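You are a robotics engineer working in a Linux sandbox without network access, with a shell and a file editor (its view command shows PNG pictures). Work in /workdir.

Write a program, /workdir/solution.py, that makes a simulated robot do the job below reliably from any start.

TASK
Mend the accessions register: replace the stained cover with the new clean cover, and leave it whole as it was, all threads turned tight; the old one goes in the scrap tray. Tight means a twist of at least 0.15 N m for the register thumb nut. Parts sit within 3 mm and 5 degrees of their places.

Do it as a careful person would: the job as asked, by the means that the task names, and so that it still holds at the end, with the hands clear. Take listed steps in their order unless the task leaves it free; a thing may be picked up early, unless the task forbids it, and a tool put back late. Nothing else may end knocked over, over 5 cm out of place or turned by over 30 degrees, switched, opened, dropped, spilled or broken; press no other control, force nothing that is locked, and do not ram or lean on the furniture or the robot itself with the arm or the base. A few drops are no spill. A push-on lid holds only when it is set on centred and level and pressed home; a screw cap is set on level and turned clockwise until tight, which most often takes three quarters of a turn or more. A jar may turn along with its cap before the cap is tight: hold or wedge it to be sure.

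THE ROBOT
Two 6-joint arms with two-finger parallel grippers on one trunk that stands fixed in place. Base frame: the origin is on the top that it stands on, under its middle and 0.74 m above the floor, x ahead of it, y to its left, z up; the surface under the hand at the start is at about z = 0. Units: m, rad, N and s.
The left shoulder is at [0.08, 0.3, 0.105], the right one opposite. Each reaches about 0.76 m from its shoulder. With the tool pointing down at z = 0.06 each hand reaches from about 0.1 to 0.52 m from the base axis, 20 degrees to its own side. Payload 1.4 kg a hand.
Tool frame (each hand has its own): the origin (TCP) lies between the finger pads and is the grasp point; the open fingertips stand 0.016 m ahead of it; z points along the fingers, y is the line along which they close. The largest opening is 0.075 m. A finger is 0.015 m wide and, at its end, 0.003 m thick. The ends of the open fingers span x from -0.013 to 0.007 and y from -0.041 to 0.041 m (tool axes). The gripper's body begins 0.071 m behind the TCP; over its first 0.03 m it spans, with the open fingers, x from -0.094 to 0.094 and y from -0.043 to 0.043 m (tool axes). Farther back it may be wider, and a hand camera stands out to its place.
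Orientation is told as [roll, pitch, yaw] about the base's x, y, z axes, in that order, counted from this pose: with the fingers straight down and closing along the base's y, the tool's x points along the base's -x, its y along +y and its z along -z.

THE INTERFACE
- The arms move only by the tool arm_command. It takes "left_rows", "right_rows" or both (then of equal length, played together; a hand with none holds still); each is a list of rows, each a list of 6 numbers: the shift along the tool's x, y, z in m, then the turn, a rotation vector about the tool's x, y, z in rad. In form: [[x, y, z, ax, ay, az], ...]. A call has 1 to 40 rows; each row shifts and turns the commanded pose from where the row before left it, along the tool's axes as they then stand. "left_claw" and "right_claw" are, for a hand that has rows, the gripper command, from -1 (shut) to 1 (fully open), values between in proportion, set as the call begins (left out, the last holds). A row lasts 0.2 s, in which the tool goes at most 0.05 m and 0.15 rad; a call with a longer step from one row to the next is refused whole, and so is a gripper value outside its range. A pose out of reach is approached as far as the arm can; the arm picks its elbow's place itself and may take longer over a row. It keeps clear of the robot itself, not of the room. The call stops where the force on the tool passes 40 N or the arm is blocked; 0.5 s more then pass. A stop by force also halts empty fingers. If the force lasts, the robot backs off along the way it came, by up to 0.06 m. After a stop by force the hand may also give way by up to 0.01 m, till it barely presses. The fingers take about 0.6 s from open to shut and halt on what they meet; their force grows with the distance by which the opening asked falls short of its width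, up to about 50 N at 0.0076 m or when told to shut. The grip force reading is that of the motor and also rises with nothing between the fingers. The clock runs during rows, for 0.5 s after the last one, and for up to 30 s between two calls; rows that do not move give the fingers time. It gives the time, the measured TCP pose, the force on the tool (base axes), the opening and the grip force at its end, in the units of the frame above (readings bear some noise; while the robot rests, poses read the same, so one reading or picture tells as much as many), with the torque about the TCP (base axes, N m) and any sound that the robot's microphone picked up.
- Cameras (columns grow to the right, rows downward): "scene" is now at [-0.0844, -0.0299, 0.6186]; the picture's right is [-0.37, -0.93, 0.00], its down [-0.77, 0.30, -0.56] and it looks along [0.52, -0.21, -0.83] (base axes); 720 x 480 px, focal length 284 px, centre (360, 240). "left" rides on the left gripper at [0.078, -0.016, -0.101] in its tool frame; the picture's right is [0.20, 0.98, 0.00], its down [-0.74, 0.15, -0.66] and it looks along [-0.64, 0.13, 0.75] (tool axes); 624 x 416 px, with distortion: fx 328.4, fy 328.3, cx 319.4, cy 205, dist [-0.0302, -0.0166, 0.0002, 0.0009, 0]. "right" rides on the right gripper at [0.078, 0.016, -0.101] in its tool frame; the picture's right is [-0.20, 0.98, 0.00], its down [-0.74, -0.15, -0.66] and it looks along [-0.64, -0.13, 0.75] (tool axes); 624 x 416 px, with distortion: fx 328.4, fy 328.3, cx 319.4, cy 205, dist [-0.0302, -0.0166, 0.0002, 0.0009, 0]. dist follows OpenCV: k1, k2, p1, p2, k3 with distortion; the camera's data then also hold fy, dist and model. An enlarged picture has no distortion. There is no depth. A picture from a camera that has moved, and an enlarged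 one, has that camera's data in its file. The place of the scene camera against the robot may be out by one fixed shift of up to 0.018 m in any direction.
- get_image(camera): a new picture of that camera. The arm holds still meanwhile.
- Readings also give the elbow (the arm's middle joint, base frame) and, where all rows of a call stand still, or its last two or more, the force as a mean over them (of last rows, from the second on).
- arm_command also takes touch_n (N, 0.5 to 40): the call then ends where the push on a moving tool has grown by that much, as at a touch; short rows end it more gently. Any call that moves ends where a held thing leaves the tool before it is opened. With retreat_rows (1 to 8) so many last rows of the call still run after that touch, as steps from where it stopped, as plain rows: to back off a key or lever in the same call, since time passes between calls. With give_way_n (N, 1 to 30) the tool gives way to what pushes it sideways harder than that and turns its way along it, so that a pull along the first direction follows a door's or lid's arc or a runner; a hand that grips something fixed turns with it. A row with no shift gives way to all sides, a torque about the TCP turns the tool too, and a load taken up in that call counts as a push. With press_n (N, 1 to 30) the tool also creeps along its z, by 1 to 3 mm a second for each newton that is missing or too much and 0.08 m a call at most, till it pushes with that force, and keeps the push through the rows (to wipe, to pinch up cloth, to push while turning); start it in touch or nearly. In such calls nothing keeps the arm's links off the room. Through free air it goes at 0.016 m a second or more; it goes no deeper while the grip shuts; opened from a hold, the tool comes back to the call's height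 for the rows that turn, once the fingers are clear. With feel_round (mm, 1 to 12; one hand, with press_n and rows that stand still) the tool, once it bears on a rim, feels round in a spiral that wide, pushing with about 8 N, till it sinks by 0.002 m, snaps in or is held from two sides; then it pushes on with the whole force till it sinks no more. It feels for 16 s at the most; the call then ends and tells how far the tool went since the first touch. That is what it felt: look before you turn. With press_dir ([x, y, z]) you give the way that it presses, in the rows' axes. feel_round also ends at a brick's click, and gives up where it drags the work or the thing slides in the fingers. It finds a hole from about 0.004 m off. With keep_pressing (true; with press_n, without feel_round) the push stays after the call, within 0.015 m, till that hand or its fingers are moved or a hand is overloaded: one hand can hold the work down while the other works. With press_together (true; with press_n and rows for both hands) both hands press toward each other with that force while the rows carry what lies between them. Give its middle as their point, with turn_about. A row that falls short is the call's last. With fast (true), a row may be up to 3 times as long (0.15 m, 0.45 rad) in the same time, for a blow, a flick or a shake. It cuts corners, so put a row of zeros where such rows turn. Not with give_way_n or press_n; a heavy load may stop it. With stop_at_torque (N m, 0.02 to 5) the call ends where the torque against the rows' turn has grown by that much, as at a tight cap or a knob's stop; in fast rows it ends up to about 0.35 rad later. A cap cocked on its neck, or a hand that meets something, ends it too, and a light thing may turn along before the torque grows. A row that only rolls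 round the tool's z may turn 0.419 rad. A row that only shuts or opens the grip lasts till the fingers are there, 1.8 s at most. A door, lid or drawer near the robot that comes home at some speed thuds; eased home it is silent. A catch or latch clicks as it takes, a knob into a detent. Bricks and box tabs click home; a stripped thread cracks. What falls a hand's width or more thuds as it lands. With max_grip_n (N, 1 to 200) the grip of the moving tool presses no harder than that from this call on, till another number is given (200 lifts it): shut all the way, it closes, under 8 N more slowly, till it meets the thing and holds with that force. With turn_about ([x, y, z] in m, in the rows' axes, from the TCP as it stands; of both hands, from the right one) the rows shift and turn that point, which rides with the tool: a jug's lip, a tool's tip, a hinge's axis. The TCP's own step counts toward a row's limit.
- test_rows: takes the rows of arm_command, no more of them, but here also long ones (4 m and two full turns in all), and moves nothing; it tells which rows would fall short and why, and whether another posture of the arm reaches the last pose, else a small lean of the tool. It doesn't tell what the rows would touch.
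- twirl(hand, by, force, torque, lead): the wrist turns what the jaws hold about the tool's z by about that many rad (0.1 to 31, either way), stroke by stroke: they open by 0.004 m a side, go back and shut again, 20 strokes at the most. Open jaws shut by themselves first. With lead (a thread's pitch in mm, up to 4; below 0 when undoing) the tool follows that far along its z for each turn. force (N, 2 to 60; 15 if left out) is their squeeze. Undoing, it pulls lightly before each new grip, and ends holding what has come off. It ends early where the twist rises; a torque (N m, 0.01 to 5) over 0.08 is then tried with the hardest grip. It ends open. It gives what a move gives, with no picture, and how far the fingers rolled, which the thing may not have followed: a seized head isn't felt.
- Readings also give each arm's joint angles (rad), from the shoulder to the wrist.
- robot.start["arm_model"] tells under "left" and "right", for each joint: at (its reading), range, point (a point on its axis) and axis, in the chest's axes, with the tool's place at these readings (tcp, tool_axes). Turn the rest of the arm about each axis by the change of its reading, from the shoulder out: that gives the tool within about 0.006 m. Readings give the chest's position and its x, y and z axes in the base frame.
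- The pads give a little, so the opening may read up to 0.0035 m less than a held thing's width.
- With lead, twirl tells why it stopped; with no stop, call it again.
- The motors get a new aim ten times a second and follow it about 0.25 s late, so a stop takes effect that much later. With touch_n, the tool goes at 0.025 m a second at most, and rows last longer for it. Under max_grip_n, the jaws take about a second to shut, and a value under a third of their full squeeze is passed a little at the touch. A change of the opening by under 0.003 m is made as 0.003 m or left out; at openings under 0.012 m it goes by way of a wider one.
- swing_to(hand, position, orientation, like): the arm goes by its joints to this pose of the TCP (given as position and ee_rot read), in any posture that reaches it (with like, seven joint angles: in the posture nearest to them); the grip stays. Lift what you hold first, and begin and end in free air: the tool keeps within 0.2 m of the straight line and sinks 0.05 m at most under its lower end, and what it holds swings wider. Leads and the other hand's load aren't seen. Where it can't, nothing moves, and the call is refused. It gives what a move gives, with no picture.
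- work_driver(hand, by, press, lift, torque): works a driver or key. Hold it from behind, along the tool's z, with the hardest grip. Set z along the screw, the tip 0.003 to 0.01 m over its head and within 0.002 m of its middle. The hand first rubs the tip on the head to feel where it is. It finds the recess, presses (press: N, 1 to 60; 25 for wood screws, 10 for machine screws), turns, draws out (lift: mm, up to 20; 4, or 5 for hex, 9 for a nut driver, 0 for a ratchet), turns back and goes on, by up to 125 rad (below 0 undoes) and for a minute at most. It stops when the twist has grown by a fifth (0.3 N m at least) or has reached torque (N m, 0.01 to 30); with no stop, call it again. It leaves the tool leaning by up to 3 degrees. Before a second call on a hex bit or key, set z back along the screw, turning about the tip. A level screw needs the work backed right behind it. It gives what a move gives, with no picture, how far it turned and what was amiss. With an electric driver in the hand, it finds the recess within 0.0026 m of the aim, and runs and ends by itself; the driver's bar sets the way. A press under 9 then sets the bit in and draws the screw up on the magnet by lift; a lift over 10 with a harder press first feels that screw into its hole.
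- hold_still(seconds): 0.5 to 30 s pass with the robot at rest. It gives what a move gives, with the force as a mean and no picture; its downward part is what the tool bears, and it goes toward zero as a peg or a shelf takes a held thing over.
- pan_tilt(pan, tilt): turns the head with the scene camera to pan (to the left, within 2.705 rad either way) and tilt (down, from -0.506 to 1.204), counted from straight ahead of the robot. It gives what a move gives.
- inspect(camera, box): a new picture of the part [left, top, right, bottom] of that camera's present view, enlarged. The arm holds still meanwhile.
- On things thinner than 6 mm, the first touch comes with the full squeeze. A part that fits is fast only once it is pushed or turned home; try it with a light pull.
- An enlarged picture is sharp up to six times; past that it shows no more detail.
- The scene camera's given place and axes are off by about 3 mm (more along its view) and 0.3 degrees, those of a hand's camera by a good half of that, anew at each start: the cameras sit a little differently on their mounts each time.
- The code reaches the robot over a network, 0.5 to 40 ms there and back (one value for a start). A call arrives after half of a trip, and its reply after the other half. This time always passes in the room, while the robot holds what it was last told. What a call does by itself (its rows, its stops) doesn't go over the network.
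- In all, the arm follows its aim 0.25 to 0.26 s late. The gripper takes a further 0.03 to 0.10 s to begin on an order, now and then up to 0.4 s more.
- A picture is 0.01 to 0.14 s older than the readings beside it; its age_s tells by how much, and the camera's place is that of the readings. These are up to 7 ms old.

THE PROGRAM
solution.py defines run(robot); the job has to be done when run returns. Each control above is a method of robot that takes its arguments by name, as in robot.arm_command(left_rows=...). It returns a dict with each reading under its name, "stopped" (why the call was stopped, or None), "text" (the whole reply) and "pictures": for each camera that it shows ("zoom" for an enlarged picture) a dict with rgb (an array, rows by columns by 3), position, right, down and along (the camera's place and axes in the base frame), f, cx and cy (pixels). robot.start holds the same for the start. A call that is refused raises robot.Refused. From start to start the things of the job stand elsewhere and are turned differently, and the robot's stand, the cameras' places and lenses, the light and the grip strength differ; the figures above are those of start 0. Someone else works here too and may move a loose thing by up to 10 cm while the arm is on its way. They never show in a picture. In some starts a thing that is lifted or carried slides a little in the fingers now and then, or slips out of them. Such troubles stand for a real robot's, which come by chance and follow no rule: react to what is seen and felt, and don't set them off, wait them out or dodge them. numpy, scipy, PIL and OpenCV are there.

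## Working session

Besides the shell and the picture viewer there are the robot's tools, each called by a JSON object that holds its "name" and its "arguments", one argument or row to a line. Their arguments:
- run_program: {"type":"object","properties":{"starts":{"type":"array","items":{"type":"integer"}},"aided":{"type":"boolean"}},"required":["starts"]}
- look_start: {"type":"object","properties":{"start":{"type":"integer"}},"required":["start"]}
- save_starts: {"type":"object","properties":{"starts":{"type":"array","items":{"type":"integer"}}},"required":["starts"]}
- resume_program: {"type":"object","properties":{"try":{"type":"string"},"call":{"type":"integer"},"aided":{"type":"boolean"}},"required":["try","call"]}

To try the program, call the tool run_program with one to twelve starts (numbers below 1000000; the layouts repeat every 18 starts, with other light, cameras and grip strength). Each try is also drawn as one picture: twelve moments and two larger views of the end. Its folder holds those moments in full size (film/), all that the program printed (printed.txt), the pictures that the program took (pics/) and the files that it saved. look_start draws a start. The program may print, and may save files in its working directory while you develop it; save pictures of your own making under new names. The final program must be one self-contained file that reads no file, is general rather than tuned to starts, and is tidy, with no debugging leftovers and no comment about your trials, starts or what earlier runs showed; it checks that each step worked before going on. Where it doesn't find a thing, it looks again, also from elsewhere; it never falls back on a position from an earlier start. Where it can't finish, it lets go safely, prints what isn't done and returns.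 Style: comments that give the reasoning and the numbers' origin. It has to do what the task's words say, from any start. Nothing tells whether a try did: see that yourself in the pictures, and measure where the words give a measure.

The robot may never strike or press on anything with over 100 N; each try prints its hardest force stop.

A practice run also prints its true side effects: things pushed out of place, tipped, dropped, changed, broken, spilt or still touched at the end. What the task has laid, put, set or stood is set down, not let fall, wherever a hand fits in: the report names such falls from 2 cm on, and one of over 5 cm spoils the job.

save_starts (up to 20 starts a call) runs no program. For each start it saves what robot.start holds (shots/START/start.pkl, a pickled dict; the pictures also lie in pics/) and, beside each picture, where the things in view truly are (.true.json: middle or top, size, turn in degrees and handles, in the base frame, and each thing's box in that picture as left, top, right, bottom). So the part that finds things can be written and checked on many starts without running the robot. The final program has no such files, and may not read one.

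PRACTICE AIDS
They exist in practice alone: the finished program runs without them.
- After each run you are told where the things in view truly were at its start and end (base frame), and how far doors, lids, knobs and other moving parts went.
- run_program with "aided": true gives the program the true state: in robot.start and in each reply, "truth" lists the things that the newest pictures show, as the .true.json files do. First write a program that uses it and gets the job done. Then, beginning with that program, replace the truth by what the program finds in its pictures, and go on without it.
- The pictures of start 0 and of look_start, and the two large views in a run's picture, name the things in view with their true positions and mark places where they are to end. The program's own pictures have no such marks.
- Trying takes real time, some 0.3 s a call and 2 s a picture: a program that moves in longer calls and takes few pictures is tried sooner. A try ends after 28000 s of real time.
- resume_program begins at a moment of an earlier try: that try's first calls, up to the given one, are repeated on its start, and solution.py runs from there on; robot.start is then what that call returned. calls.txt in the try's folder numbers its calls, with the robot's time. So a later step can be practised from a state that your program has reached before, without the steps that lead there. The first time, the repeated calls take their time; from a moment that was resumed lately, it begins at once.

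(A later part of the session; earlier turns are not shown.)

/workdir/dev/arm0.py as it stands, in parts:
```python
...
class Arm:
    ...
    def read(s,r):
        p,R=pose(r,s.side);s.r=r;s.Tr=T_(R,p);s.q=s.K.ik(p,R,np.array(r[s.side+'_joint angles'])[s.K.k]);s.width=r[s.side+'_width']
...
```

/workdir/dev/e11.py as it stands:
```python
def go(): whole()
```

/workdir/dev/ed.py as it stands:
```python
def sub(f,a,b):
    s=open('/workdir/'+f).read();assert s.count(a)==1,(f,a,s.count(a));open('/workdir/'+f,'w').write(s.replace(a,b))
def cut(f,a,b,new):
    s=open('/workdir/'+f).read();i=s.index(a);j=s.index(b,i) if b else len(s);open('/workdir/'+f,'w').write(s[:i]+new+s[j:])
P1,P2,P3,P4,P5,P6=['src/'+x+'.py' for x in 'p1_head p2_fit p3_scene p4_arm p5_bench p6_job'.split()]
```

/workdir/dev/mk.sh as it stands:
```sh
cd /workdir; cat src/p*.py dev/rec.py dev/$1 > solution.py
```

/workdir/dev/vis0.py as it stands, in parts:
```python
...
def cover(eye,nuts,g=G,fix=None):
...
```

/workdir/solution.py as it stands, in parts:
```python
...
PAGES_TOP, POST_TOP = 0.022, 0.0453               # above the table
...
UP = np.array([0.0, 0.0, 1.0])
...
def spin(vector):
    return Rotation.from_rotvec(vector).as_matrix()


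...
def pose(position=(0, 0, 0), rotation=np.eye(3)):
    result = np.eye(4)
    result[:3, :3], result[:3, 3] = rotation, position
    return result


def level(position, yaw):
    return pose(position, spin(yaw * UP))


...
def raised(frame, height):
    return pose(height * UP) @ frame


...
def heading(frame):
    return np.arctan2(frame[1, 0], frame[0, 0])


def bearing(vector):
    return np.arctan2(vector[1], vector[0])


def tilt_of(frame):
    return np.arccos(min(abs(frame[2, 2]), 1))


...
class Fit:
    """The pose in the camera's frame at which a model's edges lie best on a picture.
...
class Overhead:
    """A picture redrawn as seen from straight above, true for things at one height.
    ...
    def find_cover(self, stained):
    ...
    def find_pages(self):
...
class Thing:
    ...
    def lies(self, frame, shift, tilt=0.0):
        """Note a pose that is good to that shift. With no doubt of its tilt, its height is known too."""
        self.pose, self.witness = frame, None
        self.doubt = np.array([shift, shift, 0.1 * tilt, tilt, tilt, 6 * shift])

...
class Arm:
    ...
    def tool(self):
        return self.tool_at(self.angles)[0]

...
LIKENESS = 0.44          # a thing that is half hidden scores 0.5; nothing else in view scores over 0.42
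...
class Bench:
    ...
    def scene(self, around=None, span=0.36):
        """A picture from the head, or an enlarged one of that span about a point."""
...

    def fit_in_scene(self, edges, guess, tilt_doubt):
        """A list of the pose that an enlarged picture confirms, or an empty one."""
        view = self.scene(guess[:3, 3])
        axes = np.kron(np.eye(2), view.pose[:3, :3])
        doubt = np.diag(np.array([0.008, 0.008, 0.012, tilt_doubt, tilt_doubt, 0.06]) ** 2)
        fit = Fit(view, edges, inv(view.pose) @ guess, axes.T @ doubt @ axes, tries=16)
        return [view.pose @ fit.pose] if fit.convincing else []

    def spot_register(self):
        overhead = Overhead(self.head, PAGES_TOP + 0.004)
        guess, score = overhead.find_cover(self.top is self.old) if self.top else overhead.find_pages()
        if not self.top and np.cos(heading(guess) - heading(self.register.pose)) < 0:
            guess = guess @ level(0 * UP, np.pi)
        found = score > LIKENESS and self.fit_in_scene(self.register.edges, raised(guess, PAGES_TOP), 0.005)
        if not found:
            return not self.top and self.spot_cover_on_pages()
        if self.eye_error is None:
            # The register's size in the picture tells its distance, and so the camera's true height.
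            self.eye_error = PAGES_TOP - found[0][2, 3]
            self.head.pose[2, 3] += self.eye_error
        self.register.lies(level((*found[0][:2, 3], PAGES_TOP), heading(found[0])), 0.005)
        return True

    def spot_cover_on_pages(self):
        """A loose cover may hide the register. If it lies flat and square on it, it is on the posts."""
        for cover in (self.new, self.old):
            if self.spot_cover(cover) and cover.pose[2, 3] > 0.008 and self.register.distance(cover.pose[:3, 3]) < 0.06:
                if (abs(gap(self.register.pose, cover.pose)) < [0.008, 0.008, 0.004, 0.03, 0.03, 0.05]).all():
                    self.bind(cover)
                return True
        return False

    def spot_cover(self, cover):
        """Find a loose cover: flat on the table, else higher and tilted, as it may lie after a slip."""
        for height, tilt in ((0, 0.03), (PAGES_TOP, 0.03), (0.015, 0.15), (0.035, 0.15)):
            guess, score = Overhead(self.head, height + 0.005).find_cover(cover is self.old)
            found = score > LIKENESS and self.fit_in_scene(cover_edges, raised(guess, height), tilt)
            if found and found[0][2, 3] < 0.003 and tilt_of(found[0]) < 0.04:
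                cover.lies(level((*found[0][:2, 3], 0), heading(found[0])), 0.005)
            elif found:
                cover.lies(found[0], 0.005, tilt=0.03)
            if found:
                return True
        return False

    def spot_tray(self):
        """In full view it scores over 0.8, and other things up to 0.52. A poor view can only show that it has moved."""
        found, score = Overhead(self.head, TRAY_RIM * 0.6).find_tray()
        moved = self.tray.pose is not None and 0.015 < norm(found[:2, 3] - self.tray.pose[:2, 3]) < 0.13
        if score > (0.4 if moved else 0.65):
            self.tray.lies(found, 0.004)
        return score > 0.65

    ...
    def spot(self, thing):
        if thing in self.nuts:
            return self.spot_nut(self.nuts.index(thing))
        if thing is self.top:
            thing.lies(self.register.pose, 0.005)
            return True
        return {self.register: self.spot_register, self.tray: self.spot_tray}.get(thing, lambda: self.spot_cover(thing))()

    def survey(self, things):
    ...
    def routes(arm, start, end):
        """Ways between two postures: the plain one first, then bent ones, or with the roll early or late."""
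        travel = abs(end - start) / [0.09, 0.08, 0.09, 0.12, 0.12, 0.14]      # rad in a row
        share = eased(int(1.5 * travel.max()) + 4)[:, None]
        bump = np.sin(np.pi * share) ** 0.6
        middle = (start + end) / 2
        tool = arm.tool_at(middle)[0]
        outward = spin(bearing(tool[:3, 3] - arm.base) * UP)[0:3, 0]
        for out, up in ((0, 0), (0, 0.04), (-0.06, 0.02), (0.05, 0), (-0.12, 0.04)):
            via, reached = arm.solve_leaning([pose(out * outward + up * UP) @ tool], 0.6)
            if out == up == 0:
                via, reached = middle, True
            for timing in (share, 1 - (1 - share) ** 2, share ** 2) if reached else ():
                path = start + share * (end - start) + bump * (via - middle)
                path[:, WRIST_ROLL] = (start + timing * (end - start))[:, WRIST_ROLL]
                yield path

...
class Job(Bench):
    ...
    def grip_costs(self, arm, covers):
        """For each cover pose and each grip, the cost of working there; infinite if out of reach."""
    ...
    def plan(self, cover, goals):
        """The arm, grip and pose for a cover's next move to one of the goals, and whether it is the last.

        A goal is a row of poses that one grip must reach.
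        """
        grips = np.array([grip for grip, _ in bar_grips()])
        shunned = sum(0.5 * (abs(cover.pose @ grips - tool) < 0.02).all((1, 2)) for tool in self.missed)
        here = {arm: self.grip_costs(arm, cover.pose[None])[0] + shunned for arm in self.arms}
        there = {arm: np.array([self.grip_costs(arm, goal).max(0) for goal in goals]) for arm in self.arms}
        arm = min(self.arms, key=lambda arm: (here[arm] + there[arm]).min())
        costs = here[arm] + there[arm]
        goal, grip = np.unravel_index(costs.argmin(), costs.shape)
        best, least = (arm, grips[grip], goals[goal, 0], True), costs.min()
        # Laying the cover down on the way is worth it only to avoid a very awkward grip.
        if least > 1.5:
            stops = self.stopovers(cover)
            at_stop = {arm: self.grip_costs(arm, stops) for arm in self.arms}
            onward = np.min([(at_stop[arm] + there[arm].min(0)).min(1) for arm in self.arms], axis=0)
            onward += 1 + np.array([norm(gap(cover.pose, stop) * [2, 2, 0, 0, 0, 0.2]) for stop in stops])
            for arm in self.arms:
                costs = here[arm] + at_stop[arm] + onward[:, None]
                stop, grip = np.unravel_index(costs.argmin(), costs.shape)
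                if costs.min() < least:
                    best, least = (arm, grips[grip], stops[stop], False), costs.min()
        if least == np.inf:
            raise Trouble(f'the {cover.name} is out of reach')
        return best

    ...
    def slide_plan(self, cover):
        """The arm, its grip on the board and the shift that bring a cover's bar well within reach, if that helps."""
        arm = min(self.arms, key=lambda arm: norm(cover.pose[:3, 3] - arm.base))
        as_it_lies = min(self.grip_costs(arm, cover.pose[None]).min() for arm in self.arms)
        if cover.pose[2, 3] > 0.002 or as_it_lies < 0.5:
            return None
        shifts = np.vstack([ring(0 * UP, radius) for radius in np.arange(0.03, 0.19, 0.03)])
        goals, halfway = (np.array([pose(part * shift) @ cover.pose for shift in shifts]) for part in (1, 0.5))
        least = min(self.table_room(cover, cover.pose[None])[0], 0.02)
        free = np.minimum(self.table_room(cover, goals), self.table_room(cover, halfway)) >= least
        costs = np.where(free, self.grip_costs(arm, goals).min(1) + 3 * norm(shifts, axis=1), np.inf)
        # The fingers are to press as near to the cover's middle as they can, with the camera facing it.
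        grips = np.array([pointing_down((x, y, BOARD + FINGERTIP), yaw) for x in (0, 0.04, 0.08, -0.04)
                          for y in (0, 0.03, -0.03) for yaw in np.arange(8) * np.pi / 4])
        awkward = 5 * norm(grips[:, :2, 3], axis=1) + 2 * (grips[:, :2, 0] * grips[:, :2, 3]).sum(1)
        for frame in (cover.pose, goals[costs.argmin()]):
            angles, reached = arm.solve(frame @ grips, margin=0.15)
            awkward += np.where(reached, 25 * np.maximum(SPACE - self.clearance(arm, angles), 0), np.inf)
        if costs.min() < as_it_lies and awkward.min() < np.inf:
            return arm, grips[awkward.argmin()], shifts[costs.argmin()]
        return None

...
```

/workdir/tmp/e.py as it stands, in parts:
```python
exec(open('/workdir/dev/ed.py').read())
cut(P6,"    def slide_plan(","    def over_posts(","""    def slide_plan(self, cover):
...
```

```bash
cd /workdir && python - <<'E'
exec(open('/workdir/dev/ed.py').read())
cut(P5,'    def fit_in_scene(','    def spot_cover_on_pages(','''    def fit_in_scene(self, edges, guess, tilt_doubt):
        """The pose near a guess that an enlarged picture confirms, or None."""
        view = self.scene(guess[:3, 3])
        axes = np.kron(np.eye(2), view.pose[:3, :3])
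        doubt = np.diag(np.array([0.008, 0.008, 0.012, tilt_doubt, tilt_doubt, 0.06]) ** 2)
        fit = Fit(view, edges, inv(view.pose) @ guess, axes.T @ doubt @ axes, tries=16)
        return view.pose @ fit.pose if fit.convincing else None

    def spot_register(self):
        overhead = Overhead(self.head, PAGES_TOP + 0.004)
        guess, score = overhead.find_cover(self.top is self.old) if self.top else overhead.find_pages()
        if not self.top and np.cos(heading(guess) - heading(self.register.pose)) < 0:
            guess = guess @ level(0 * UP, np.pi)          # the bare pages look alike from both ends
        found = self.fit_in_scene(self.register.edges, raised(guess, PAGES_TOP), 0.005) if score > LIKENESS else None
        if found is None:
            return not self.top and self.spot_cover_on_pages()
        if self.eye_error is None:
            # The register's size in the picture tells its distance, and so the camera's true height.
            self.eye_error = PAGES_TOP - found[2, 3]
            self.head.pose[2, 3] += self.eye_error
        self.register.lies(level((*found[:2, 3], PAGES_TOP), heading(found)), 0.005)
        return True

''')
sub(P5,'''            found = score > LIKENESS and self.fit_in_scene(cover_edges, raised(guess, height), tilt)
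            if found and found[0][2, 3] < 0.003 and tilt_of(found[0]) < 0.04:
                cover.lies(level((*found[0][:2, 3], 0), heading(found[0])), 0.005)
            elif found:
                cover.lies(found[0], 0.005, tilt=0.03)
            if found:
                return True
        return False
''','''            found = self.fit_in_scene(cover_edges, raised(guess, height), tilt) if score > LIKENESS else None
            if found is None:
                continue
            if found[2, 3] < 0.003 and tilt_of(found) < 0.04:
                cover.lies(level((*found[:2, 3], 0), heading(found)), 0.005)
            else:
                cover.lies(found, 0.005, tilt=0.03)
            return True
        return False
''')
sub(P5,'''        return {self.register: self.spot_register, self.tray: self.spot_tray}.get(thing, lambda: self.spot_cover(thing))()
''','''        if thing is self.register:
            return self.spot_register()
        return self.spot_tray() if thing is self.tray else self.spot_cover(thing)
''')
sub(P5,'''outward = spin(bearing(tool[:3, 3] - arm.base) * UP)[0:3, 0]''','''outward = spin(bearing(tool[:3, 3] - arm.base) * UP)[:, 0]''')
sub(P6,'''        arm = min(self.arms, key=lambda arm: norm(cover.pose[:3, 3] - arm.base))
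        as_it_lies = min(self.grip_costs(arm, cover.pose[None]).min() for arm in self.arms)
''','''        arm = min(self.arms, key=lambda either: norm(cover.pose[:3, 3] - either.base))
        as_it_lies = min(self.grip_costs(either, cover.pose[None]).min() for either in self.arms)
''')
sub(P6,'''        arm = min(self.arms, key=lambda arm: (here[arm] + there[arm]).min())
''','''        arm = min(self.arms, key=lambda either: (here[either] + there[either]).min())
''')
E
awk 'length>120{print FILENAME": "FNR": "length}' src/p*.py; bash dev/mk.sh e11.py; python -c "import ast;ast.parse(open('/workdir/solution.py').read())"
```

```text
(no output)
```

{"name": "run_program", "arguments": {
  "starts": [110,113,115,119,120,121,122,123,124,125]
}}

```text
start 110: the program ran to its end; ended at 1126 s after 540 calls; force stops 0; side effects: none; picture: runs/036_start110/film.png
truly, at the start (base frame, m): accessions register middle [0.347, 0.01, 0.023], turned -85.0 degrees; clean cover middle [0.299, 0.289, 0.007], turned 69.0 degrees; register thumb nut middle [0.297, 0.097, 0.042], turned -85.0 degrees; register thumb nut middle [0.38, 0.105, 0.042], turned -85.0 degrees; stained cover middle [0.347, 0.01, 0.029], turned -85.0 degrees; scrap tray top [0.34, -0.28, 0.004], turned -90.0 degrees; scrap tray middle [0.34, -0.28, 0.012], turned -90.0 degrees; register leaflet middle [0.604, 0.128, 0.133], turned -91.0 degrees
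truly, at the end (base frame, m): accessions register middle [0.351, 0.016, 0.023], turned -87.0 degrees; clean cover middle [0.352, 0.016, 0.029], turned -87.0 degrees; register thumb nut middle [0.305, 0.105, 0.042], turned -44.0 degrees; register thumb nut middle [0.389, 0.109, 0.042], turned -159.0 degrees; stained cover middle [0.338, -0.284, 0.011], turned -89.0 degrees; scrap tray top [0.34, -0.28, 0.004], turned -90.0 degrees; scrap tray middle [0.34, -0.28, 0.012], turned -90.0 degrees; register leaflet middle [0.604, 0.128, 0.133], turned -91.0 degrees
Trouble: the thumb nut has slipped
Trouble: the thumb nut is not where it was
Trouble: the thumb nut is not where it was

start 113: the program ran to its end; ended at 1119 s after 572 calls; force stops 0; side effects: none; picture: runs/036_start113/film.png
truly, at the start (base frame, m): accessions register middle [0.258, -0.068, 0.023], turned -82.0 degrees; clean cover middle [0.234, 0.172, 0.007], turned 0.0 degrees; register thumb nut middle [0.203, 0.016, 0.042], turned -82.0 degrees; register thumb nut middle [0.286, 0.028, 0.042], turned -82.0 degrees; stained cover middle [0.258, -0.068, 0.029], turned -82.0 degrees; scrap tray top [0.34, -0.38, 0.004], turned -90.0 degrees; scrap tray middle [0.34, -0.38, 0.012], turned -90.0 degrees; register leaflet middle [0.515, -0.011, 0.133], turned -91.0 degrees
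truly, at the end (base frame, m): accessions register middle [0.259, -0.065, 0.023], turned -84.0 degrees; clean cover middle [0.258, -0.065, 0.029], turned -85.0 degrees; register thumb nut middle [0.208, 0.021, 0.042], turned -68.0 degrees; register thumb nut middle [0.292, 0.03, 0.042], turned -123.0 degrees; stained cover middle [0.341, -0.383, 0.011], turned -88.0 degrees; scrap tray top [0.34, -0.38, 0.004], turned -90.0 degrees; scrap tray middle [0.34, -0.38, 0.012], turned -90.0 degrees; register leaflet middle [0.515, -0.011, 0.133], turned -91.0 degrees
Trouble: the clean cover is not where it was

start 115: the program ran to its end; ended at 952 s after 460 calls; force stops 0; side effects: none; picture: runs/036_start115/film.png
truly, at the start (base frame, m): accessions register middle [0.337, 0.006, 0.023], turned -91.0 degrees; clean cover middle [0.326, 0.267, 0.007], turned -173.0 degrees; register thumb nut middle [0.297, 0.098, 0.042], turned -91.0 degrees; register thumb nut middle [0.381, 0.096, 0.042], turned -91.0 degrees; stained cover middle [0.337, 0.006, 0.029], turned -91.0 degrees; scrap tray top [0.34, -0.28, 0.004], turned -90.0 degrees; scrap tray middle [0.34, -0.28, 0.012], turned -90.0 degrees; register leaflet middle [0.608, 0.055, 0.133], turned -90.0 degrees
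truly, at the end (base frame, m): accessions register middle [0.336, 0.008, 0.023], turned -94.0 degrees; clean cover middle [0.334, 0.008, 0.029], turned -95.0 degrees; register thumb nut middle [0.3, 0.101, 0.042], turned -100.0 degrees; register thumb nut middle [0.384, 0.096, 0.042], turned -160.0 degrees; stained cover middle [0.341, -0.289, 0.011], turned -90.0 degrees; scrap tray top [0.34, -0.28, 0.004], turned -90.0 degrees; scrap tray middle [0.34, -0.28, 0.012], turned -90.0 degrees

start 119: the program ran to its end; ended at 962 s after 468 calls; force stops 0; side effects: none; picture: runs/036_start119/film.png
truly, at the start (base frame, m): accessions register middle [0.302, 0.085, 0.023], turned -86.0 degrees; clean cover middle [0.256, 0.389, 0.007], turned -99.0 degrees; register thumb nut middle [0.253, 0.173, 0.042], turned -86.0 degrees; register thumb nut middle [0.336, 0.179, 0.042], turned -86.0 degrees; stained cover middle [0.302, 0.085, 0.029], turned -86.0 degrees; scrap tray top [0.34, -0.18, 0.004], turned -90.0 degrees; scrap tray middle [0.34, -0.18, 0.012], turned -90.0 degrees; register leaflet middle [0.59, 0.088, 0.133], turned -91.0 degrees
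truly, at the end (base frame, m): accessions register middle [0.301, 0.083, 0.023], turned -87.0 degrees; clean cover middle [0.3, 0.082, 0.029], turned -87.0 degrees; register thumb nut middle [0.255, 0.171, 0.042], turned 71.0 degrees; register thumb nut middle [0.339, 0.176, 0.042], turned 170.0 degrees; stained cover middle [0.348, -0.189, 0.011], turned -90.0 degrees; scrap tray top [0.34, -0.18, 0.004], turned -90.0 degrees; scrap tray middle [0.34, -0.18, 0.012], turned -90.0 degrees; register leaflet middle [0.59, 0.088, 0.133], turned -91.0 degrees

start 120: the program ran to its end; ended at 909 s after 431 calls; force stops 0; side effects: none; picture: runs/036_start120/film.png
truly, at the start (base frame, m): accessions register middle [0.288, 0.004, 0.023], turned -56.0 degrees; clean cover middle [0.252, 0.327, 0.007], turned 45.0 degrees; register thumb nut middle [0.202, 0.056, 0.042], turned -56.0 degrees; register thumb nut middle [0.272, 0.103, 0.042], turned -56.0 degrees; stained cover middle [0.288, 0.004, 0.029], turned -56.0 degrees; scrap tray top [0.34, -0.28, 0.004], turned -90.0 degrees; scrap tray middle [0.34, -0.28, 0.012], turned -90.0 degrees; register leaflet middle [0.587, 0.169, 0.133], turned -87.0 degrees
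truly, at the end (base frame, m): accessions register middle [0.289, 0.004, 0.023], turned -56.0 degrees; clean cover middle [0.289, 0.003, 0.029], turned -56.0 degrees; register thumb nut middle [0.204, 0.056, 0.042], turned 85.0 degrees; register thumb nut middle [0.274, 0.103, 0.042], turned -66.0 degrees; stained cover middle [0.341, -0.293, 0.011], turned -90.0 degrees; scrap tray top [0.34, -0.28, 0.004], turned -90.0 degrees; scrap tray middle [0.34, -0.28, 0.012], turned -90.0 degrees; register leaflet middle [0.587, 0.169, 0.133], turned -87.0 degrees

start 121: the program ran to its end; ended at 1000 s after 477 calls; force stops 0; side effects: none; picture: runs/036_start121/film.png
truly, at the start (base frame, m): accessions register middle [0.374, 0.127, 0.023], turned -144.0 degrees; clean cover middle [0.52, 0.396, 0.007], turned -168.0 degrees; register thumb nut middle [0.423, 0.215, 0.042], turned -144.0 degrees; register thumb nut middle [0.472, 0.147, 0.042], turned -144.0 degrees; stained cover middle [0.374, 0.127, 0.029], turned -144.0 degrees; scrap tray top [0.184, -0.085, 0.004], turned -135.0 degrees; scrap tray middle [0.184, -0.085, 0.012], turned -135.0 degrees; register leaflet middle [0.632, -0.024, 0.133], turned -135.0 degrees
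truly, at the end (base frame, m): accessions register middle [0.377, 0.127, 0.023], turned -145.0 degrees; clean cover middle [0.377, 0.126, 0.029], turned -145.0 degrees; register thumb nut middle [0.427, 0.213, 0.042], turned 143.0 degrees; register thumb nut middle [0.475, 0.144, 0.042], turned 96.0 degrees; stained cover middle [0.177, -0.088, 0.011], turned -136.0 degrees; scrap tray top [0.184, -0.085, 0.004], turned -135.0 degrees; scrap tray middle [0.184, -0.085, 0.012], turned -135.0 degrees

start 122: the program ran to its end; ended at 251 s after 116 calls; force stops 0; side effects: none; picture: runs/036_start122/film.png
truly, at the start (base frame, m): accessions register middle [0.294, 0.078, 0.023], turned -82.0 degrees; clean cover middle [0.27, 0.35, 0.007], turned 85.0 degrees; register thumb nut middle [0.24, 0.162, 0.042], turned -82.0 degrees; register thumb nut middle [0.323, 0.173, 0.042], turned -82.0 degrees; stained cover middle [0.294, 0.078, 0.029], turned -82.0 degrees; scrap tray top [0.29, -0.23, 0.004], turned -90.0 degrees; scrap tray middle [0.29, -0.23, 0.012], turned -90.0 degrees; register leaflet middle [0.554, 0.155, 0.133], turned -88.0 degrees
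truly, at the end (base frame, m): accessions register middle [0.294, 0.078, 0.023], turned -83.0 degrees; clean cover middle [0.27, 0.35, 0.007], turned 85.0 degrees; register thumb nut middle [0.216, 0.136, 0.034], turned 150.0 degrees; register thumb nut middle [0.324, 0.174, 0.042], turned -83.0 degrees; stained cover middle [0.294, 0.078, 0.029], turned -83.0 degrees; scrap tray top [0.29, -0.23, 0.004], turned -90.0 degrees; scrap tray middle [0.29, -0.23, 0.012], turned -90.0 degrees; register leaflet middle [0.554, 0.155, 0.133], turned -88.0 degrees
Trouble: the thumb nut has slipped
Trouble: the thumb nut is not where it was
Trouble: the thumb nut is not where it was
Trouble: the thumb nut is not where it was
Trouble: the thumb nut is not where it was
Trouble: the thumb nut is not where it was
eback (most recent call last):
  File "solution.py", line 1999, in run
    try: go()
    def go(): whole()
  File "solution.py", line 2021, in whole
    return stages([step(n) for n in 'find_things draw_near_new_cover take_nuts_off scrap_old_cover fit_new_cover put_nuts_on tighten_in_turn check_all
  File "solution.py", line 1994, in stages
  File "solution.py", line 2019, in f
    if not j.attempt(getattr(j,name)): j.free_hands();raise Exception('gave up '+name)
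Exception: gave up take_nuts_off

start 123: the program ran to its end; ended at 975 s after 485 calls; force stops 0; side effects: none; picture: runs/036_start123/film.png
truly, at the start (base frame, m): accessions register middle [0.322, 0.052, 0.023], turned -87.0 degrees; clean cover middle [0.436, 0.372, 0.007], turned -88.0 degrees; register thumb nut middle [0.275, 0.141, 0.042], turned -87.0 degrees; register thumb nut middle [0.359, 0.145, 0.042], turned -87.0 degrees; stained cover middle [0.322, 0.052, 0.029], turned -87.0 degrees; scrap tray top [0.34, -0.28, 0.004], turned -90.0 degrees; scrap tray middle [0.34, -0.28, 0.012], turned -90.0 degrees; register leaflet middle [0.584, 0.018, 0.133], turned -82.0 degrees
truly, at the end (base frame, m): accessions register middle [0.32, 0.052, 0.023], turned -88.0 degrees; clean cover middle [0.318, 0.052, 0.029], turned -88.0 degrees; register thumb nut middle [0.274, 0.141, 0.042], turned 52.0 degrees; register thumb nut middle [0.358, 0.145, 0.042], turned -160.0 degrees; stained cover middle [0.339, -0.29, 0.011], turned -89.0 degrees; scrap tray top [0.34, -0.28, 0.004], turned -90.0 degrees; scrap tray middle [0.34, -0.28, 0.012], turned -90.0 degrees

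start 124: the program ran to its end; ended at 668 s after 315 calls; force stops 0; side effects: none; picture: runs/036_start124/film.png
truly, at the start (base frame, m): accessions register middle [0.367, 0.05, 0.023], turned -113.0 degrees; clean cover middle [0.301, 0.319, 0.007], turned -41.0 degrees; register thumb nut middle [0.364, 0.15, 0.042], turned -113.0 degrees; register thumb nut middle [0.442, 0.117, 0.042], turned -113.0 degrees; stained cover middle [0.367, 0.05, 0.029], turned -113.0 degrees; scrap tray top [0.34, -0.28, 0.004], turned -90.0 degrees; scrap tray middle [0.34, -0.28, 0.012], turned -90.0 degrees; register leaflet middle [0.604, 0.173, 0.133], turned -89.0 degrees
truly, at the end (base frame, m): accessions register middle [0.368, 0.051, 0.023], turned -113.0 degrees; clean cover middle [0.383, 0.166, 0.048], turned -83.0 degrees; register thumb nut middle [0.287, 0.165, 0.007], turned -17.0 degrees; stained cover middle [0.346, -0.282, 0.011], turned 90.0 degrees; scrap tray top [0.34, -0.28, 0.004], turned -90.0 degrees; scrap tray middle [0.34, -0.28, 0.012], turned -90.0 degrees; register leaflet middle [0.604, 0.173, 0.133], turned -89.0 degrees
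Trouble: the clean cover has slipped
Trouble: the register cannot be found
Trouble: the register cannot be found
Trouble: the register cannot be found
Trouble: the register cannot be found
Trouble: the register cannot be found
eback (most recent call last):
  File "solution.py", line 1999, in run
    try: go()
    def go(): whole()
  File "solution.py", line 2021, in whole
    return stages([step(n) for n in 'find_things draw_near_new_cover take_nuts_off scrap_old_cover fit_new_cover put_nuts_on tighten_in_turn check_all
  File "solution.py", line 1994, in stages
  File "solution.py", line 2019, in f
    if not j.attempt(getattr(j,name)): j.free_hands();raise Exception('gave up '+name)
Exception: gave up fit_new_cover

start 125: the program ran to its end; ended at 739 s after 352 calls; force stops 0; side effects: none; picture: runs/036_start125/film.png
truly, at the start (base frame, m): accessions register middle [0.36, 0.19, 0.023], turned 172.0 degrees; clean cover middle [0.531, 0.451, 0.007], turned -113.0 degrees; register thumb nut middle [0.456, 0.219, 0.042], turned 172.0 degrees; register thumb nut middle [0.445, 0.136, 0.042], turned 172.0 degrees; stained cover middle [0.36, 0.19, 0.029], turned 172.0 degrees; scrap tray top [0.184, -0.085, 0.004], turned -135.0 degrees; scrap tray middle [0.184, -0.085, 0.012], turned -135.0 degrees; register leaflet middle [0.706, 0.079, 0.133], turned -129.0 degrees
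truly, at the end (base frame, m): accessions register middle [0.361, 0.19, 0.023], turned 172.0 degrees; clean cover middle [0.501, 0.42, 0.007], turned -111.0 degrees; register thumb nut middle [0.376, 0.309, 0.007], turned -90.0 degrees; register thumb nut middle [0.317, 0.323, 0.007], turned -76.0 degrees; stained cover middle [0.178, -0.096, 0.011], turned -135.0 degrees; scrap tray top [0.184, -0.085, 0.004], turned -135.0 degrees; scrap tray middle [0.184, -0.085, 0.012], turned -135.0 degrees
Trouble: the left hand cannot get down to the clean cover
Trouble: the register is not where it was
Trouble: the register is not where it was
Trouble: the register is not where it was
Trouble: the register is not where it was
Trouble: the clean cover is not where it was
eback (most recent call last):
  File "solution.py", line 1999, in run
    try: go()
    def go(): whole()
  File "solution.py", line 2021, in whole
    return stages([step(n) for n in 'find_things draw_near_new_cover take_nuts_off scrap_old_cover fit_new_cover put_nuts_on tighten_in_turn check_all
  File "solution.py", line 1994, in stages
  File "solution.py", line 2019, in f
    if not j.attempt(getattr(j,name)): j.free_hands();raise Exception('gave up '+name)
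Exception: gave up fit_new_cover
```

```bash
cd /workdir && cat dev/tr.sh; cat dev/m.py; grep -n -E "PRINT|comes_off|STOP|NOTE|=====" runs/036_start122/trace.txt | cut -c1-150; grep -E "^\[(5[5-9]|[6-8][0-9]) " runs/036_start122/trace.txt | cut -c1-190
```

```text
awk -v a=$2 -v b=$3 '{n=substr($1,2)+0} n>=a&&n<=b' /workdir/runs/$1/trace.txt | cut -c1-${4:-165} | sed 's/  */ /g'
import sys,cv2,numpy as np
run=sys.argv[1];ns=sys.argv[2:];ims=[cv2.resize(cv2.imread(f'/workdir/runs/{run}/f{int(n):03d}.jpg'),(624,416)) for n in ns]
for i,n in zip(ims,ns): cv2.putText(i,n,(5,20),0,.7,(255,255,0),2)
if len(ims)%2: ims.append(0*ims[0])
cv2.imwrite('/workdir/tmp/m.png',np.vstack([np.hstack(ims[k:k+2]) for k in range(0,len(ims),2)]))
3:[0 0] ===== find_things
10:[7 15] ===== draw_near_new_cover
13:[8 16] ===== take_nuts_off
60:[61 150]   comes_off True
66:[66 162] STOP stopped in row 9 (left hand): the held thing left the tool; the commanded pose is now the measured one
70:[68 163] PRINT Trouble: the thumb nut has slipped
88:[83 191] PRINT Trouble: the thumb nut is not where it was
100:[92 208] PRINT Trouble: the thumb nut is not where it was
112:[100 222] PRINT Trouble: the thumb nut is not where it was
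124:[108 237] PRINT Trouble: the thumb nut is not where it was
136:[116 251] PRINT Trouble: the thumb nut is not where it was
148:[116 251] PRINT eback (most recent call last):
[55 137]   mv l 15 F T tcp [234.6 152.4  60.9] miss [-1.8 -2.5  0.3] [ 9  7 -5  6 -6 -1] w 23.400 F [ 3.3 -0.4  0.2] Mz -0.050
[56 142]   mv l 15 F  tcp [239.9 157.7  61.9] miss [1.5 0.1 0.6] [-3  2 -4 -1  2  1] w 51.400 F [ 1.2 -3.1  0.4] Mz 0.070
[57 142] fit register_edges OK 150 0.770 [ 0.1  0.  -0.1] [ 0. -0.  0.]
[59 148]   mv l 15 F T tcp [235.  152.3  61.7] miss [-1.4 -2.5  0.4] [  5   8  -7   6 -10  -3] w 23.400 F [ 3.2 -0.7  0.7] Mz -0.040
[60 150]   mv l 4  T tcp [235.3 152.1  73.4] miss [ 0.3 -0.2 -0.3] [ 0  6 -4  2 -1  1] w 23.400 F [ 0.7  0.6 -2.4] Mz -0.030
[61 150] fit register_edges OK 177 0.920 [ 1.4 -0.6  0.1] [-0.1  0.   0.1]
[61 150]   comes_off True
[62 152]   mv l 2   tcp [237.7 152.6  80. ] miss [1.5 0.1 0.9] [-3  4 -6  3  0  1] w 23.400 F [ 0.  -0.2 -3. ] Mz 0.010
[63 159]   mv l 20   tcp [236.4 157.   79.1] miss [ 1.6 -1.  -0.9] [ 1  4 -1 -7  3  2] w 23.400 F [-1.8  3.1 -2. ] Mz 0.040
[64 159] fit nut_edges OK 39 0.450 [-0.1  2.3 -2.6] [-0.  0.  0.]
[64 159] > park_nut
[65 159] > carry left 
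[66 162] STOP stopped in row 9 (left hand): the held thing left the tool; the commanded pose is now the measured one
[67 163]   mv l 10   tcp [177.4 116.2  62.3] miss [14.2  6.3 10.1] [-77   2 -42  46  -3   7] w 0.000 F [ 0.4  0.1 -0.3] Mz 0.000
[68 163] fit nut_edges FAIL 0 0.000 [0. 0. 0.] [0. 0. 0.]
[68 163] fit nut_edges FAIL 0 0.000 [0. 0. 0.] [0. 0. 0.]
[68 163] PRINT Trouble: the thumb nut has slipped
[68 163] > start_afresh
[68 163] > set_down left
[69 163] fit nut_edges FAIL 0 0.000 [0. 0. 0.] [0. 0. 0.]
[69 163] fit nut_edges FAIL 0 0.000 [0. 0. 0.] [0. 0. 0.]
[72 168]   mv l 3   tcp [177.2 116.6  85.3] miss [-0.2  0.4 -1. ] [ 0  8 -1  3  0 -2] w 51.800 F [ 0.5  0.5 -2.9] Mz 0.030
[72 168] > release
[74 172]   mv r 4   tcp [302.1 -20.9  82.9] miss [-0.6 -0.9 -3.4] [-1  7  4  0 -1 -1] w 0.300 F [ 1.3 -1.4 -1.3] Mz 0.010
[74 172] > survey 
[75 177]   mv l 20   tcp [254.5 299.3 271.5] miss [-1.1  2.7  0.1] [-24  -8   6  -4 -14  -9] w 51.800 F [ 0.   0.  -1.6] Mz 0.010
[76 182]   mv r 18   tcp [ 258.2 -307.9  276.3] miss [-0.7  0.7  4.4] [ 13  -8 -10   0  13   8] w 0.300 F [ 1.3  0.8 -0.9] Mz 0.000
[79 183] fit register_edges OK 289 0.750 [-1.1 -3.1  1.9] [-0.2  0.  -0.2]
[80 183] fit cover_edges OK 425 0.970 [1.2 2.7 0.3] [-0.1 -0.9 -0.9]
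[80 183] > pick_nut thumb nut
[80 183] > approach left thumb nut  0.052
[82 191]   mv l 18   tcp [208.4 126.8  93.9] miss [-1.2 -1.2 -0.9] [ 4 -5  8 -9 -5 -1] w 51.800 F [0.2 0.1 2.1] Mz 0.070
[83 191] fit nut_edges FAIL 33 0.350 [0.  1.4 0.9] [-0.1 -0.  -0. ]
[83 191] fit nut_edges FAIL 33 0.350 [0.  1.3 0.9] [-0.1 -0.  -0. ]
[83 191] PRINT Trouble: the thumb nut is not where it was
[83 191] > start_afresh
[84 193] > release
[84 193] > survey 
[85 198]   mv l 17   tcp [253.6 296.7 272.1] miss [-1.9  0.1  0.7] [ -5 -12   5  -2  -6  -3] w 51.800 F [-0.3  0.  -2.1] Mz -0.050
[88 199] fit register_edges OK 289 0.740 [-1.1 -3.1  1.9] [-0.2  0.  -0.2]
[89 199] fit cover_edges OK 424 0.960 [ 1.5 -0.7  2.2] [-0.2  0.7  1.6]
[89 199] > pick_nut thumb nut
[89 199] > approach left thumb nut  0.052
```

View /workdir/runs/036_start122/film.png

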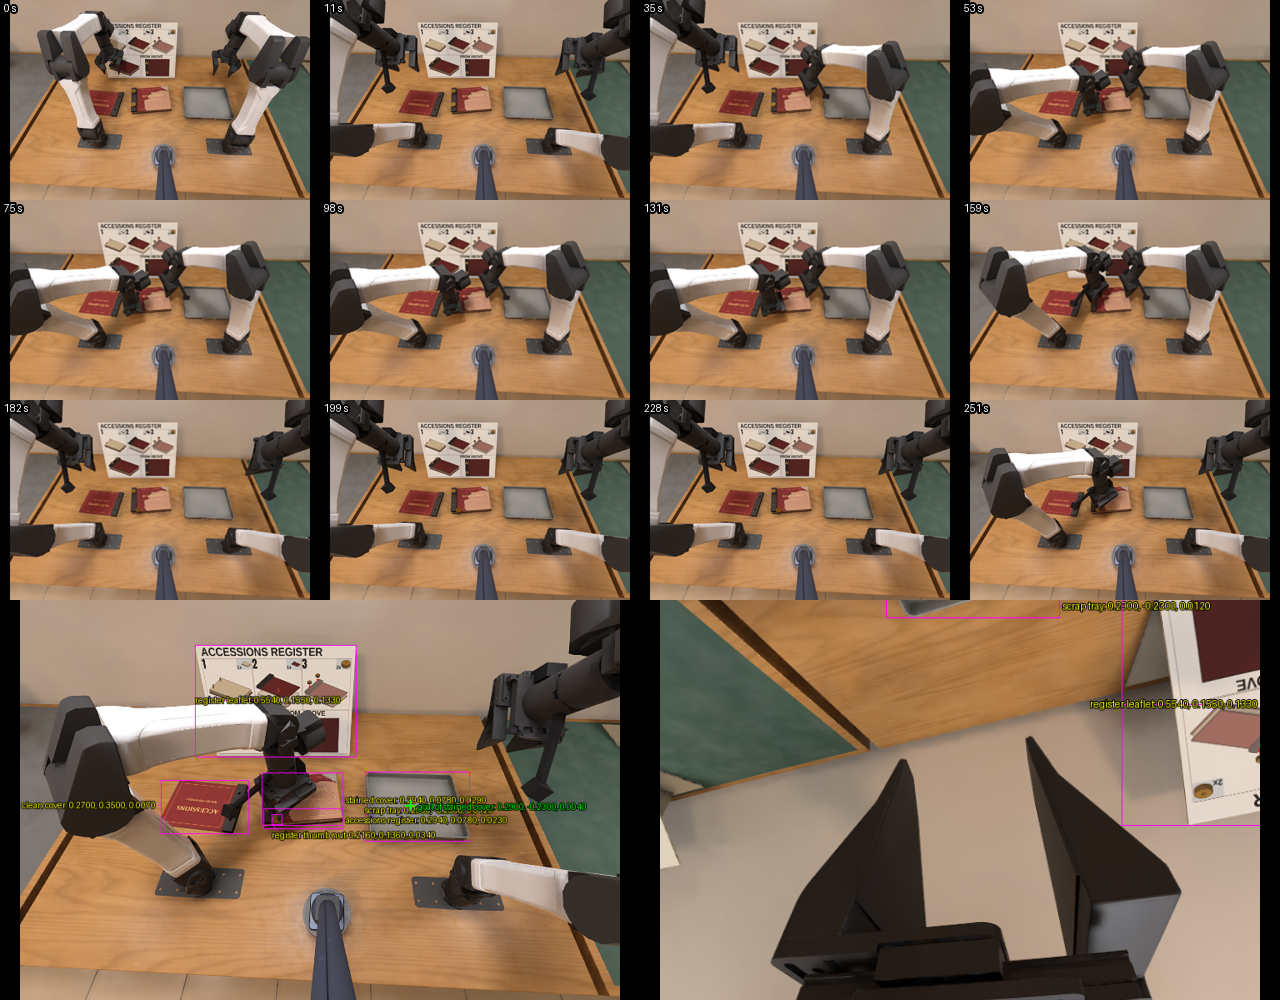

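```bash
cd /workdir && python dev/m.py 036_start122 64 83 92 116; grep -E "PRINT|comes_off|STOP|NOTE|=====" runs/036_start110/trace.txt | cut -c1-130; grep -E "fit nut" runs/036_start110/trace.txt | cut -c1-130
```

```text
[0 0] ===== find_things
[7 15] ===== draw_near_new_cover
[8 16] ===== take_nuts_off
[65 158]   comes_off True
[70 170] STOP stopped in row 10 (left hand): the held thing left the tool; the commanded pose is now the measured one
[72 170] PRINT Trouble: the thumb nut has slipped
[143 335]   comes_off True
[157 357] ===== scrap_old_cover
[193 419] ===== fit_new_cover
[247 528] ===== put_nuts_on
[280 593]   comes_off False
[333 724] NOTE left hand out of reach, approa row 1 (row 1: the arm can't take that pose from this posture; short by 0.0 m and 0.0
[343 737] PRINT Trouble: the thumb nut is not where it was
[366 787] PRINT Trouble: the thumb nut is not where it was
[414 888]   comes_off True
[439 918]   comes_off False
[484 1037] ===== tighten_in_turn
[531 1108] ===== check_all
[68 166] fit nut_edges OK 55 0.590 [ 0.4 -0.5  0.5] [ 0. -0. -0.]
[72 170] fit nut_edges FAIL 0 0.000 [0. 0. 0.] [0. 0. 0.]
[72 170] fit nut_edges FAIL 0 0.000 [0. 0. 0.] [0. 0. 0.]
[73 170] fit nut_edges FAIL 0 0.000 [0. 0. 0.] [0. 0. 0.]
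[73 170] fit nut_edges FAIL 0 0.000 [0. 0. 0.] [0. 0. 0.]
[146 343] fit nut_edges FAIL 36 0.360 [-0.   1.  -1.2] [-0.  0.  0.]
[146 343] fit nut_edges OK 72 0.910 [0.1 0.7 2.5] [0.9 0.6 0.5]
[149 346] fit nut_edges OK 68 0.860 [ 0.  -0.   0.1] [0. 0. 0.]
[152 350] fit nut_edges OK 72 0.910 [-0.  0. -0.] [-0.  0.  0.]
[156 356] fit nut_edges OK 95 0.960 [-0.2 -0.6  0.6] [0.1 0.  0. ]
[259 561] fit nut_edges OK 90 0.900 [-1.7 -0.7  1.1] [0.2 0.  0. ]
[261 563] fit nut_edges OK 91 0.930 [ 0.5 -0.3  0.2] [ 0.  0. -0.]
[266 568] fit nut_edges OK 65 0.720 [-0.5 -0.2  0.3] [0.1 0.  0. ]
[269 576] fit nut_edges OK 53 0.700 [ 0.1  0.1 -0.1] [ 0. -0. -0.]
[338 732] fit nut_edges OK 61 0.580 [1.6 1.9 2.5] [0.1 0.  0. ]
[340 734] fit nut_edges OK 43 0.410 [-0.9 -1.4 -0.2] [0.2 0.  0.1]
[343 737] fit nut_edges FAIL 26 0.290 [ 1.2 -0.3 -0.1] [0. 0. 0.]
[343 737] fit nut_edges FAIL 30 0.310 [ 1.6 -0.5  0.1] [0.1 0.  0. ]
[364 786] fit nut_edges OK 49 0.470 [-1.8  2.1  2.7] [0.2 0.  0. ]
[366 787] fit nut_edges FAIL 0 0.000 [0. 0. 0.] [0. 0. 0.]
[366 787] fit nut_edges FAIL 0 0.000 [0. 0. 0.] [0. 0. 0.]
[395 861] fit nut_edges OK 60 0.560 [-3.4  1.6  2.1] [0. 0. 0.]
[397 863] fit nut_edges OK 55 0.550 [-0.2 -0.8  0.8] [0.2 0.1 0.1]
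[400 866] fit nut_edges OK 41 0.540 [-1.  -0.8  0.1] [0.1 0.1 0. ]
[403 873] fit nut_edges OK 51 0.570 [-0.1 -0.1  0.2] [0. 0. 0.]
[417 892] fit nut_edges OK 43 0.460 [ 0.  -0.   0.1] [0. 0. 0.]
```

View /workdir/tmp/m.png

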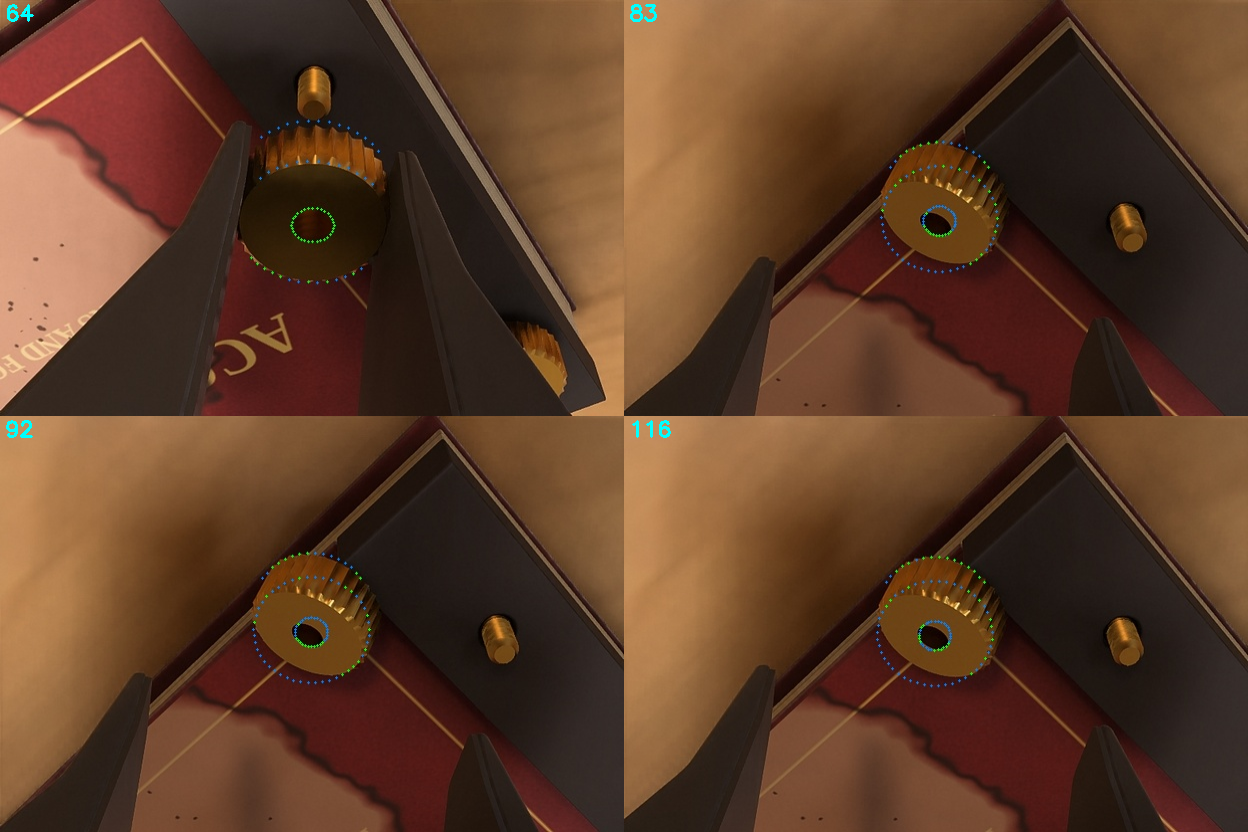

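```bash
cd /workdir && python dev/m.py 036_start110 338 343 364 366; bash dev/tr.sh 036_start110 333 368; bash dev/tr.sh 036_start110 69 90 | head -40
```

```text
[333 724] NOTE left hand out of reach, approa row 1 (row 1: the arm can't take that pose from this posture; short by 0.0 m and 0.07 rad)
[335 727] mv l 3 tcp [390.7 116.3 83.9] miss [-5. 4.1 -2.4] [ -3 -11 28 -2 1 -2] w 51.800 F [ 0.1 0.8 -2.1] Mz 0.000
[335 727] > hold
[335 727] > pick_nut thumb nut
[335 727] > approach left thumb nut 0.052
[337 732] mv l 16 tcp [208.9 146. 82.7] miss [ 1.6 2.9 -2.3] [-11 -5 14 -11 2 -12] w 51.800 F [ 2.4 -1.2 0.8] Mz 0.030
[338 732] fit nut_edges OK 61 0.580 [1.6 1.9 2.5] [0.1 0. 0. ]
[339 734] mv l 2 tcp [208.8 143.3 36.2] miss [-1.9 1.1 -1.3] [ 2 -6 11 -5 -2 -1] w 51.800 F [0.2 0.2 2.4] Mz 0.030
[340 734] fit nut_edges OK 43 0.410 [-0.9 -1.4 -0.2] [0.2 0. 0.1]
[341 736] mv l 2 tcp [210.3 141.8 20.2] miss [0.4 0.2 0.7] [ 0 -7 3 -3 2 -1] w 51.800 F [0.7 0.9 1.3] Mz -0.010
[341 736] > take left thumb nut 0.024 50
[343 737] fit nut_edges FAIL 26 0.290 [ 1.2 -0.3 -0.1] [0. 0. 0.]
[343 737] fit nut_edges FAIL 30 0.310 [ 1.6 -0.5 0.1] [0.1 0. 0. ]
[343 737] PRINT Trouble: the thumb nut is not where it was
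[343 737] > start_afresh
[345 741] mv l 6 tcp [209.9 144.2 84.3] miss [-0.1 1.9 -1.7] [-4 6 3 2 1 -4] w 51.800 F [ 0.8 0.7 -2.6] Mz -0.020
[345 741] > release
[347 745] mv r 4 tcp [361.5 -69.3 85.9] miss [ 0.2 -0.1 -0.4] [ 0 5 -5 4 0 -1] w 0.000 F [ 0.6 -0.2 -1.9] Mz 0.000
[347 745] > survey 
[348 749] mv l 18 tcp [268.1 306.9 272.4] miss [-0.4 0.4 1.2] [-3 -7 1 -3 -1 -4] w 51.800 F [ 0.1 -1.5 -3.2] Mz 0.020
[349 754] mv r 20 tcp [ 268. -301.1 275.9] miss [-2.1 -0.6 -1.2] [ -8 -17 18 -9 -7 -2] w 0.000 F [1.6 1.7 1.1] Mz -0.020
[352 756] fit register_edges OK 348 1.000 [ 0.3 -1.4 3.5] [-0.3 -0.4 -0.4]
[353 756] fit cover_edges OK 345 0.780 [ 0.8 -1.3 1.2] [-0.2 -0.5 -0.6]
[353 756] > hold
[353 756] > release
[355 766] mv r 24 tcp [362.4 -39.9 113.5] miss [-0.7 -0.3 1.5] [ 0 -3 0 3 -3 -2] w 74.900 F [-5.2 -5.5 -2.2] Mz 0.040
[356 766] fit register_edges OK 259 1.000 [-1.2 -1.9 -0.8] [ 0.2 -0.2 0.2]
[358 774] mv r 11 tcp [361.7 -69.6 77.3] miss [ 0.1 -0.3 -3.1] [ 0 6 3 -4 0 -5] w 0.000 F [4.5 3.1 1.5] Mz 0.040
[359 776] mv r 3 tcp [362.2 -68. 54.1] miss [0.4 1.1 1.4] [ 2 -2 -3 0 -1 2] w 0.000 F [-0.4 0. 2.2] Mz 0.030
[360 778] mv r 5 T tcp [361. -69.2 40.8] miss [-0.8 -0.1 5.1] [ -1 -6 -11 19 -4 0] w 0.000 F [1. 0.5 6.5] Mz -0.020
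[361 780] > pick_nut thumb nut
[361 780] > approach left thumb nut 0.052
[363 786] mv l 18 tcp [211.1 145.9 86.1] miss [ 2.4 -0.4 1.1] [-6 3 -8 1 0 -6] w 51.800 F [1.5 1.5 1.9] Mz -0.050
[364 786] fit nut_edges OK 49 0.470 [-1.8 2.1 2.7] [0.2 0. 0. ]
[365 787] mv l 3 tcp [212.1 142.9 38.5] miss [1.7 0.2 1. ] [-5 -6 0 -2 1 -6] w 51.800 F [1.4 0.7 1.6] Mz -0.030
[366 787] fit nut_edges FAIL 0 0.000 [0. 0. 0.] [0. 0. 0.]
[366 787] fit nut_edges FAIL 0 0.000 [0. 0. 0.] [0. 0. 0.]
[366 787] PRINT Trouble: the thumb nut is not where it was
[366 787] > start_afresh
[367 790] mv l 5 tcp [210.8 143.8 85.2] miss [-1.3 0.8 -1. ] [ 2 10 -3 8 -1 0] w 51.800 F [ 1. 0.8 -2.8] Mz -0.050
[367 790] > release
[69 166] > carry left 
[70 170] STOP stopped in row 10 (left hand): the held thing left the tool; the commanded pose is now the measured one
[71 170] mv l 9 tcp [222.9 121.1 69.1] miss [ 0.4 -0.2 -0.5] [-2 6 -4 2 0 5] w 0.000 F [-0.3 -0.5 0.2] Mz 0.000
[72 170] fit nut_edges FAIL 0 0.000 [0. 0. 0.] [0. 0. 0.]
[72 170] fit nut_edges FAIL 0 0.000 [0. 0. 0.] [0. 0. 0.]
[72 170] PRINT Trouble: the thumb nut has slipped
[72 170] > start_afresh
[72 170] > set_down left
[73 170] fit nut_edges FAIL 0 0.000 [0. 0. 0.] [0. 0. 0.]
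[73 170] fit nut_edges FAIL 0 0.000 [0. 0. 0.] [0. 0. 0.]
[76 176] mv l 2 tcp [222.3 122.2 86.1] miss [-0.8 0.9 -0.2] [0 2 0 5 0 0] w 52.600 F [-0.1 0.3 -3.2] Mz 0.010
[76 176] > release
[78 179] mv r 4 tcp [356.7 -72.9 82.8] miss [ 1.1 0.3 -3.5] [-1 12 -3 -3 -1 -1] w 0.000 F [ 0.1 0.8 -1.5] Mz 0.010
[78 179] > survey 
[79 184] mv l 18 tcp [268. 305.8 270. ] miss [-0.6 -1.3 0.1] [ 9 -11 9 -8 3 2] w 52.600 F [ 0.1 -1. -3.1] Mz 0.020
[80 189] mv r 19 tcp [ 266.3 -299.4 277.5] miss [-1.9 0. 0.5] [ 7 -11 6 -1 9 3] w 0.000 F [1.4 2.3 2.8] Mz 0.010
[83 190] fit register_edges OK 314 0.850 [ 0.7 -2.1 1.9] [-0.5 -1. -1.2]
[84 190] fit cover_edges OK 432 1.000 [-0.2 2.7 2. ] [ 0.1 -0.3 0.3]
[84 190] > reach_nut 1
[84 190] > hold
[84 190] > release
[86 200] mv r 23 tcp [357.8 -46.2 111.8] miss [-1.9 -2.2 -0.2] [ 1 -2 6 7 5 2] w 74.900 F [-4.4 -4.4 -2.5] Mz 0.000
[87 200] fit register_edges OK 207 0.740 [-0.4 -0.7 -0.5] [ 0.1 -0.9 1.1]
[89 209] mv r 11 tcp [358.2 -73.7 77.5] miss [-0. -1.1 -3.1] [ 1 9 -1 2 8 -1] w 0.000 F [ 4.9 3. -0.1] Mz 0.000
[90 210] mv r 3 tcp [358.7 -73.7 52.1] miss [ 0.4 -1. -0.6] [ 0 3 -3 4 7 1] w 0.000 F [-0.3 0. 1.6] Mz 0.030
```

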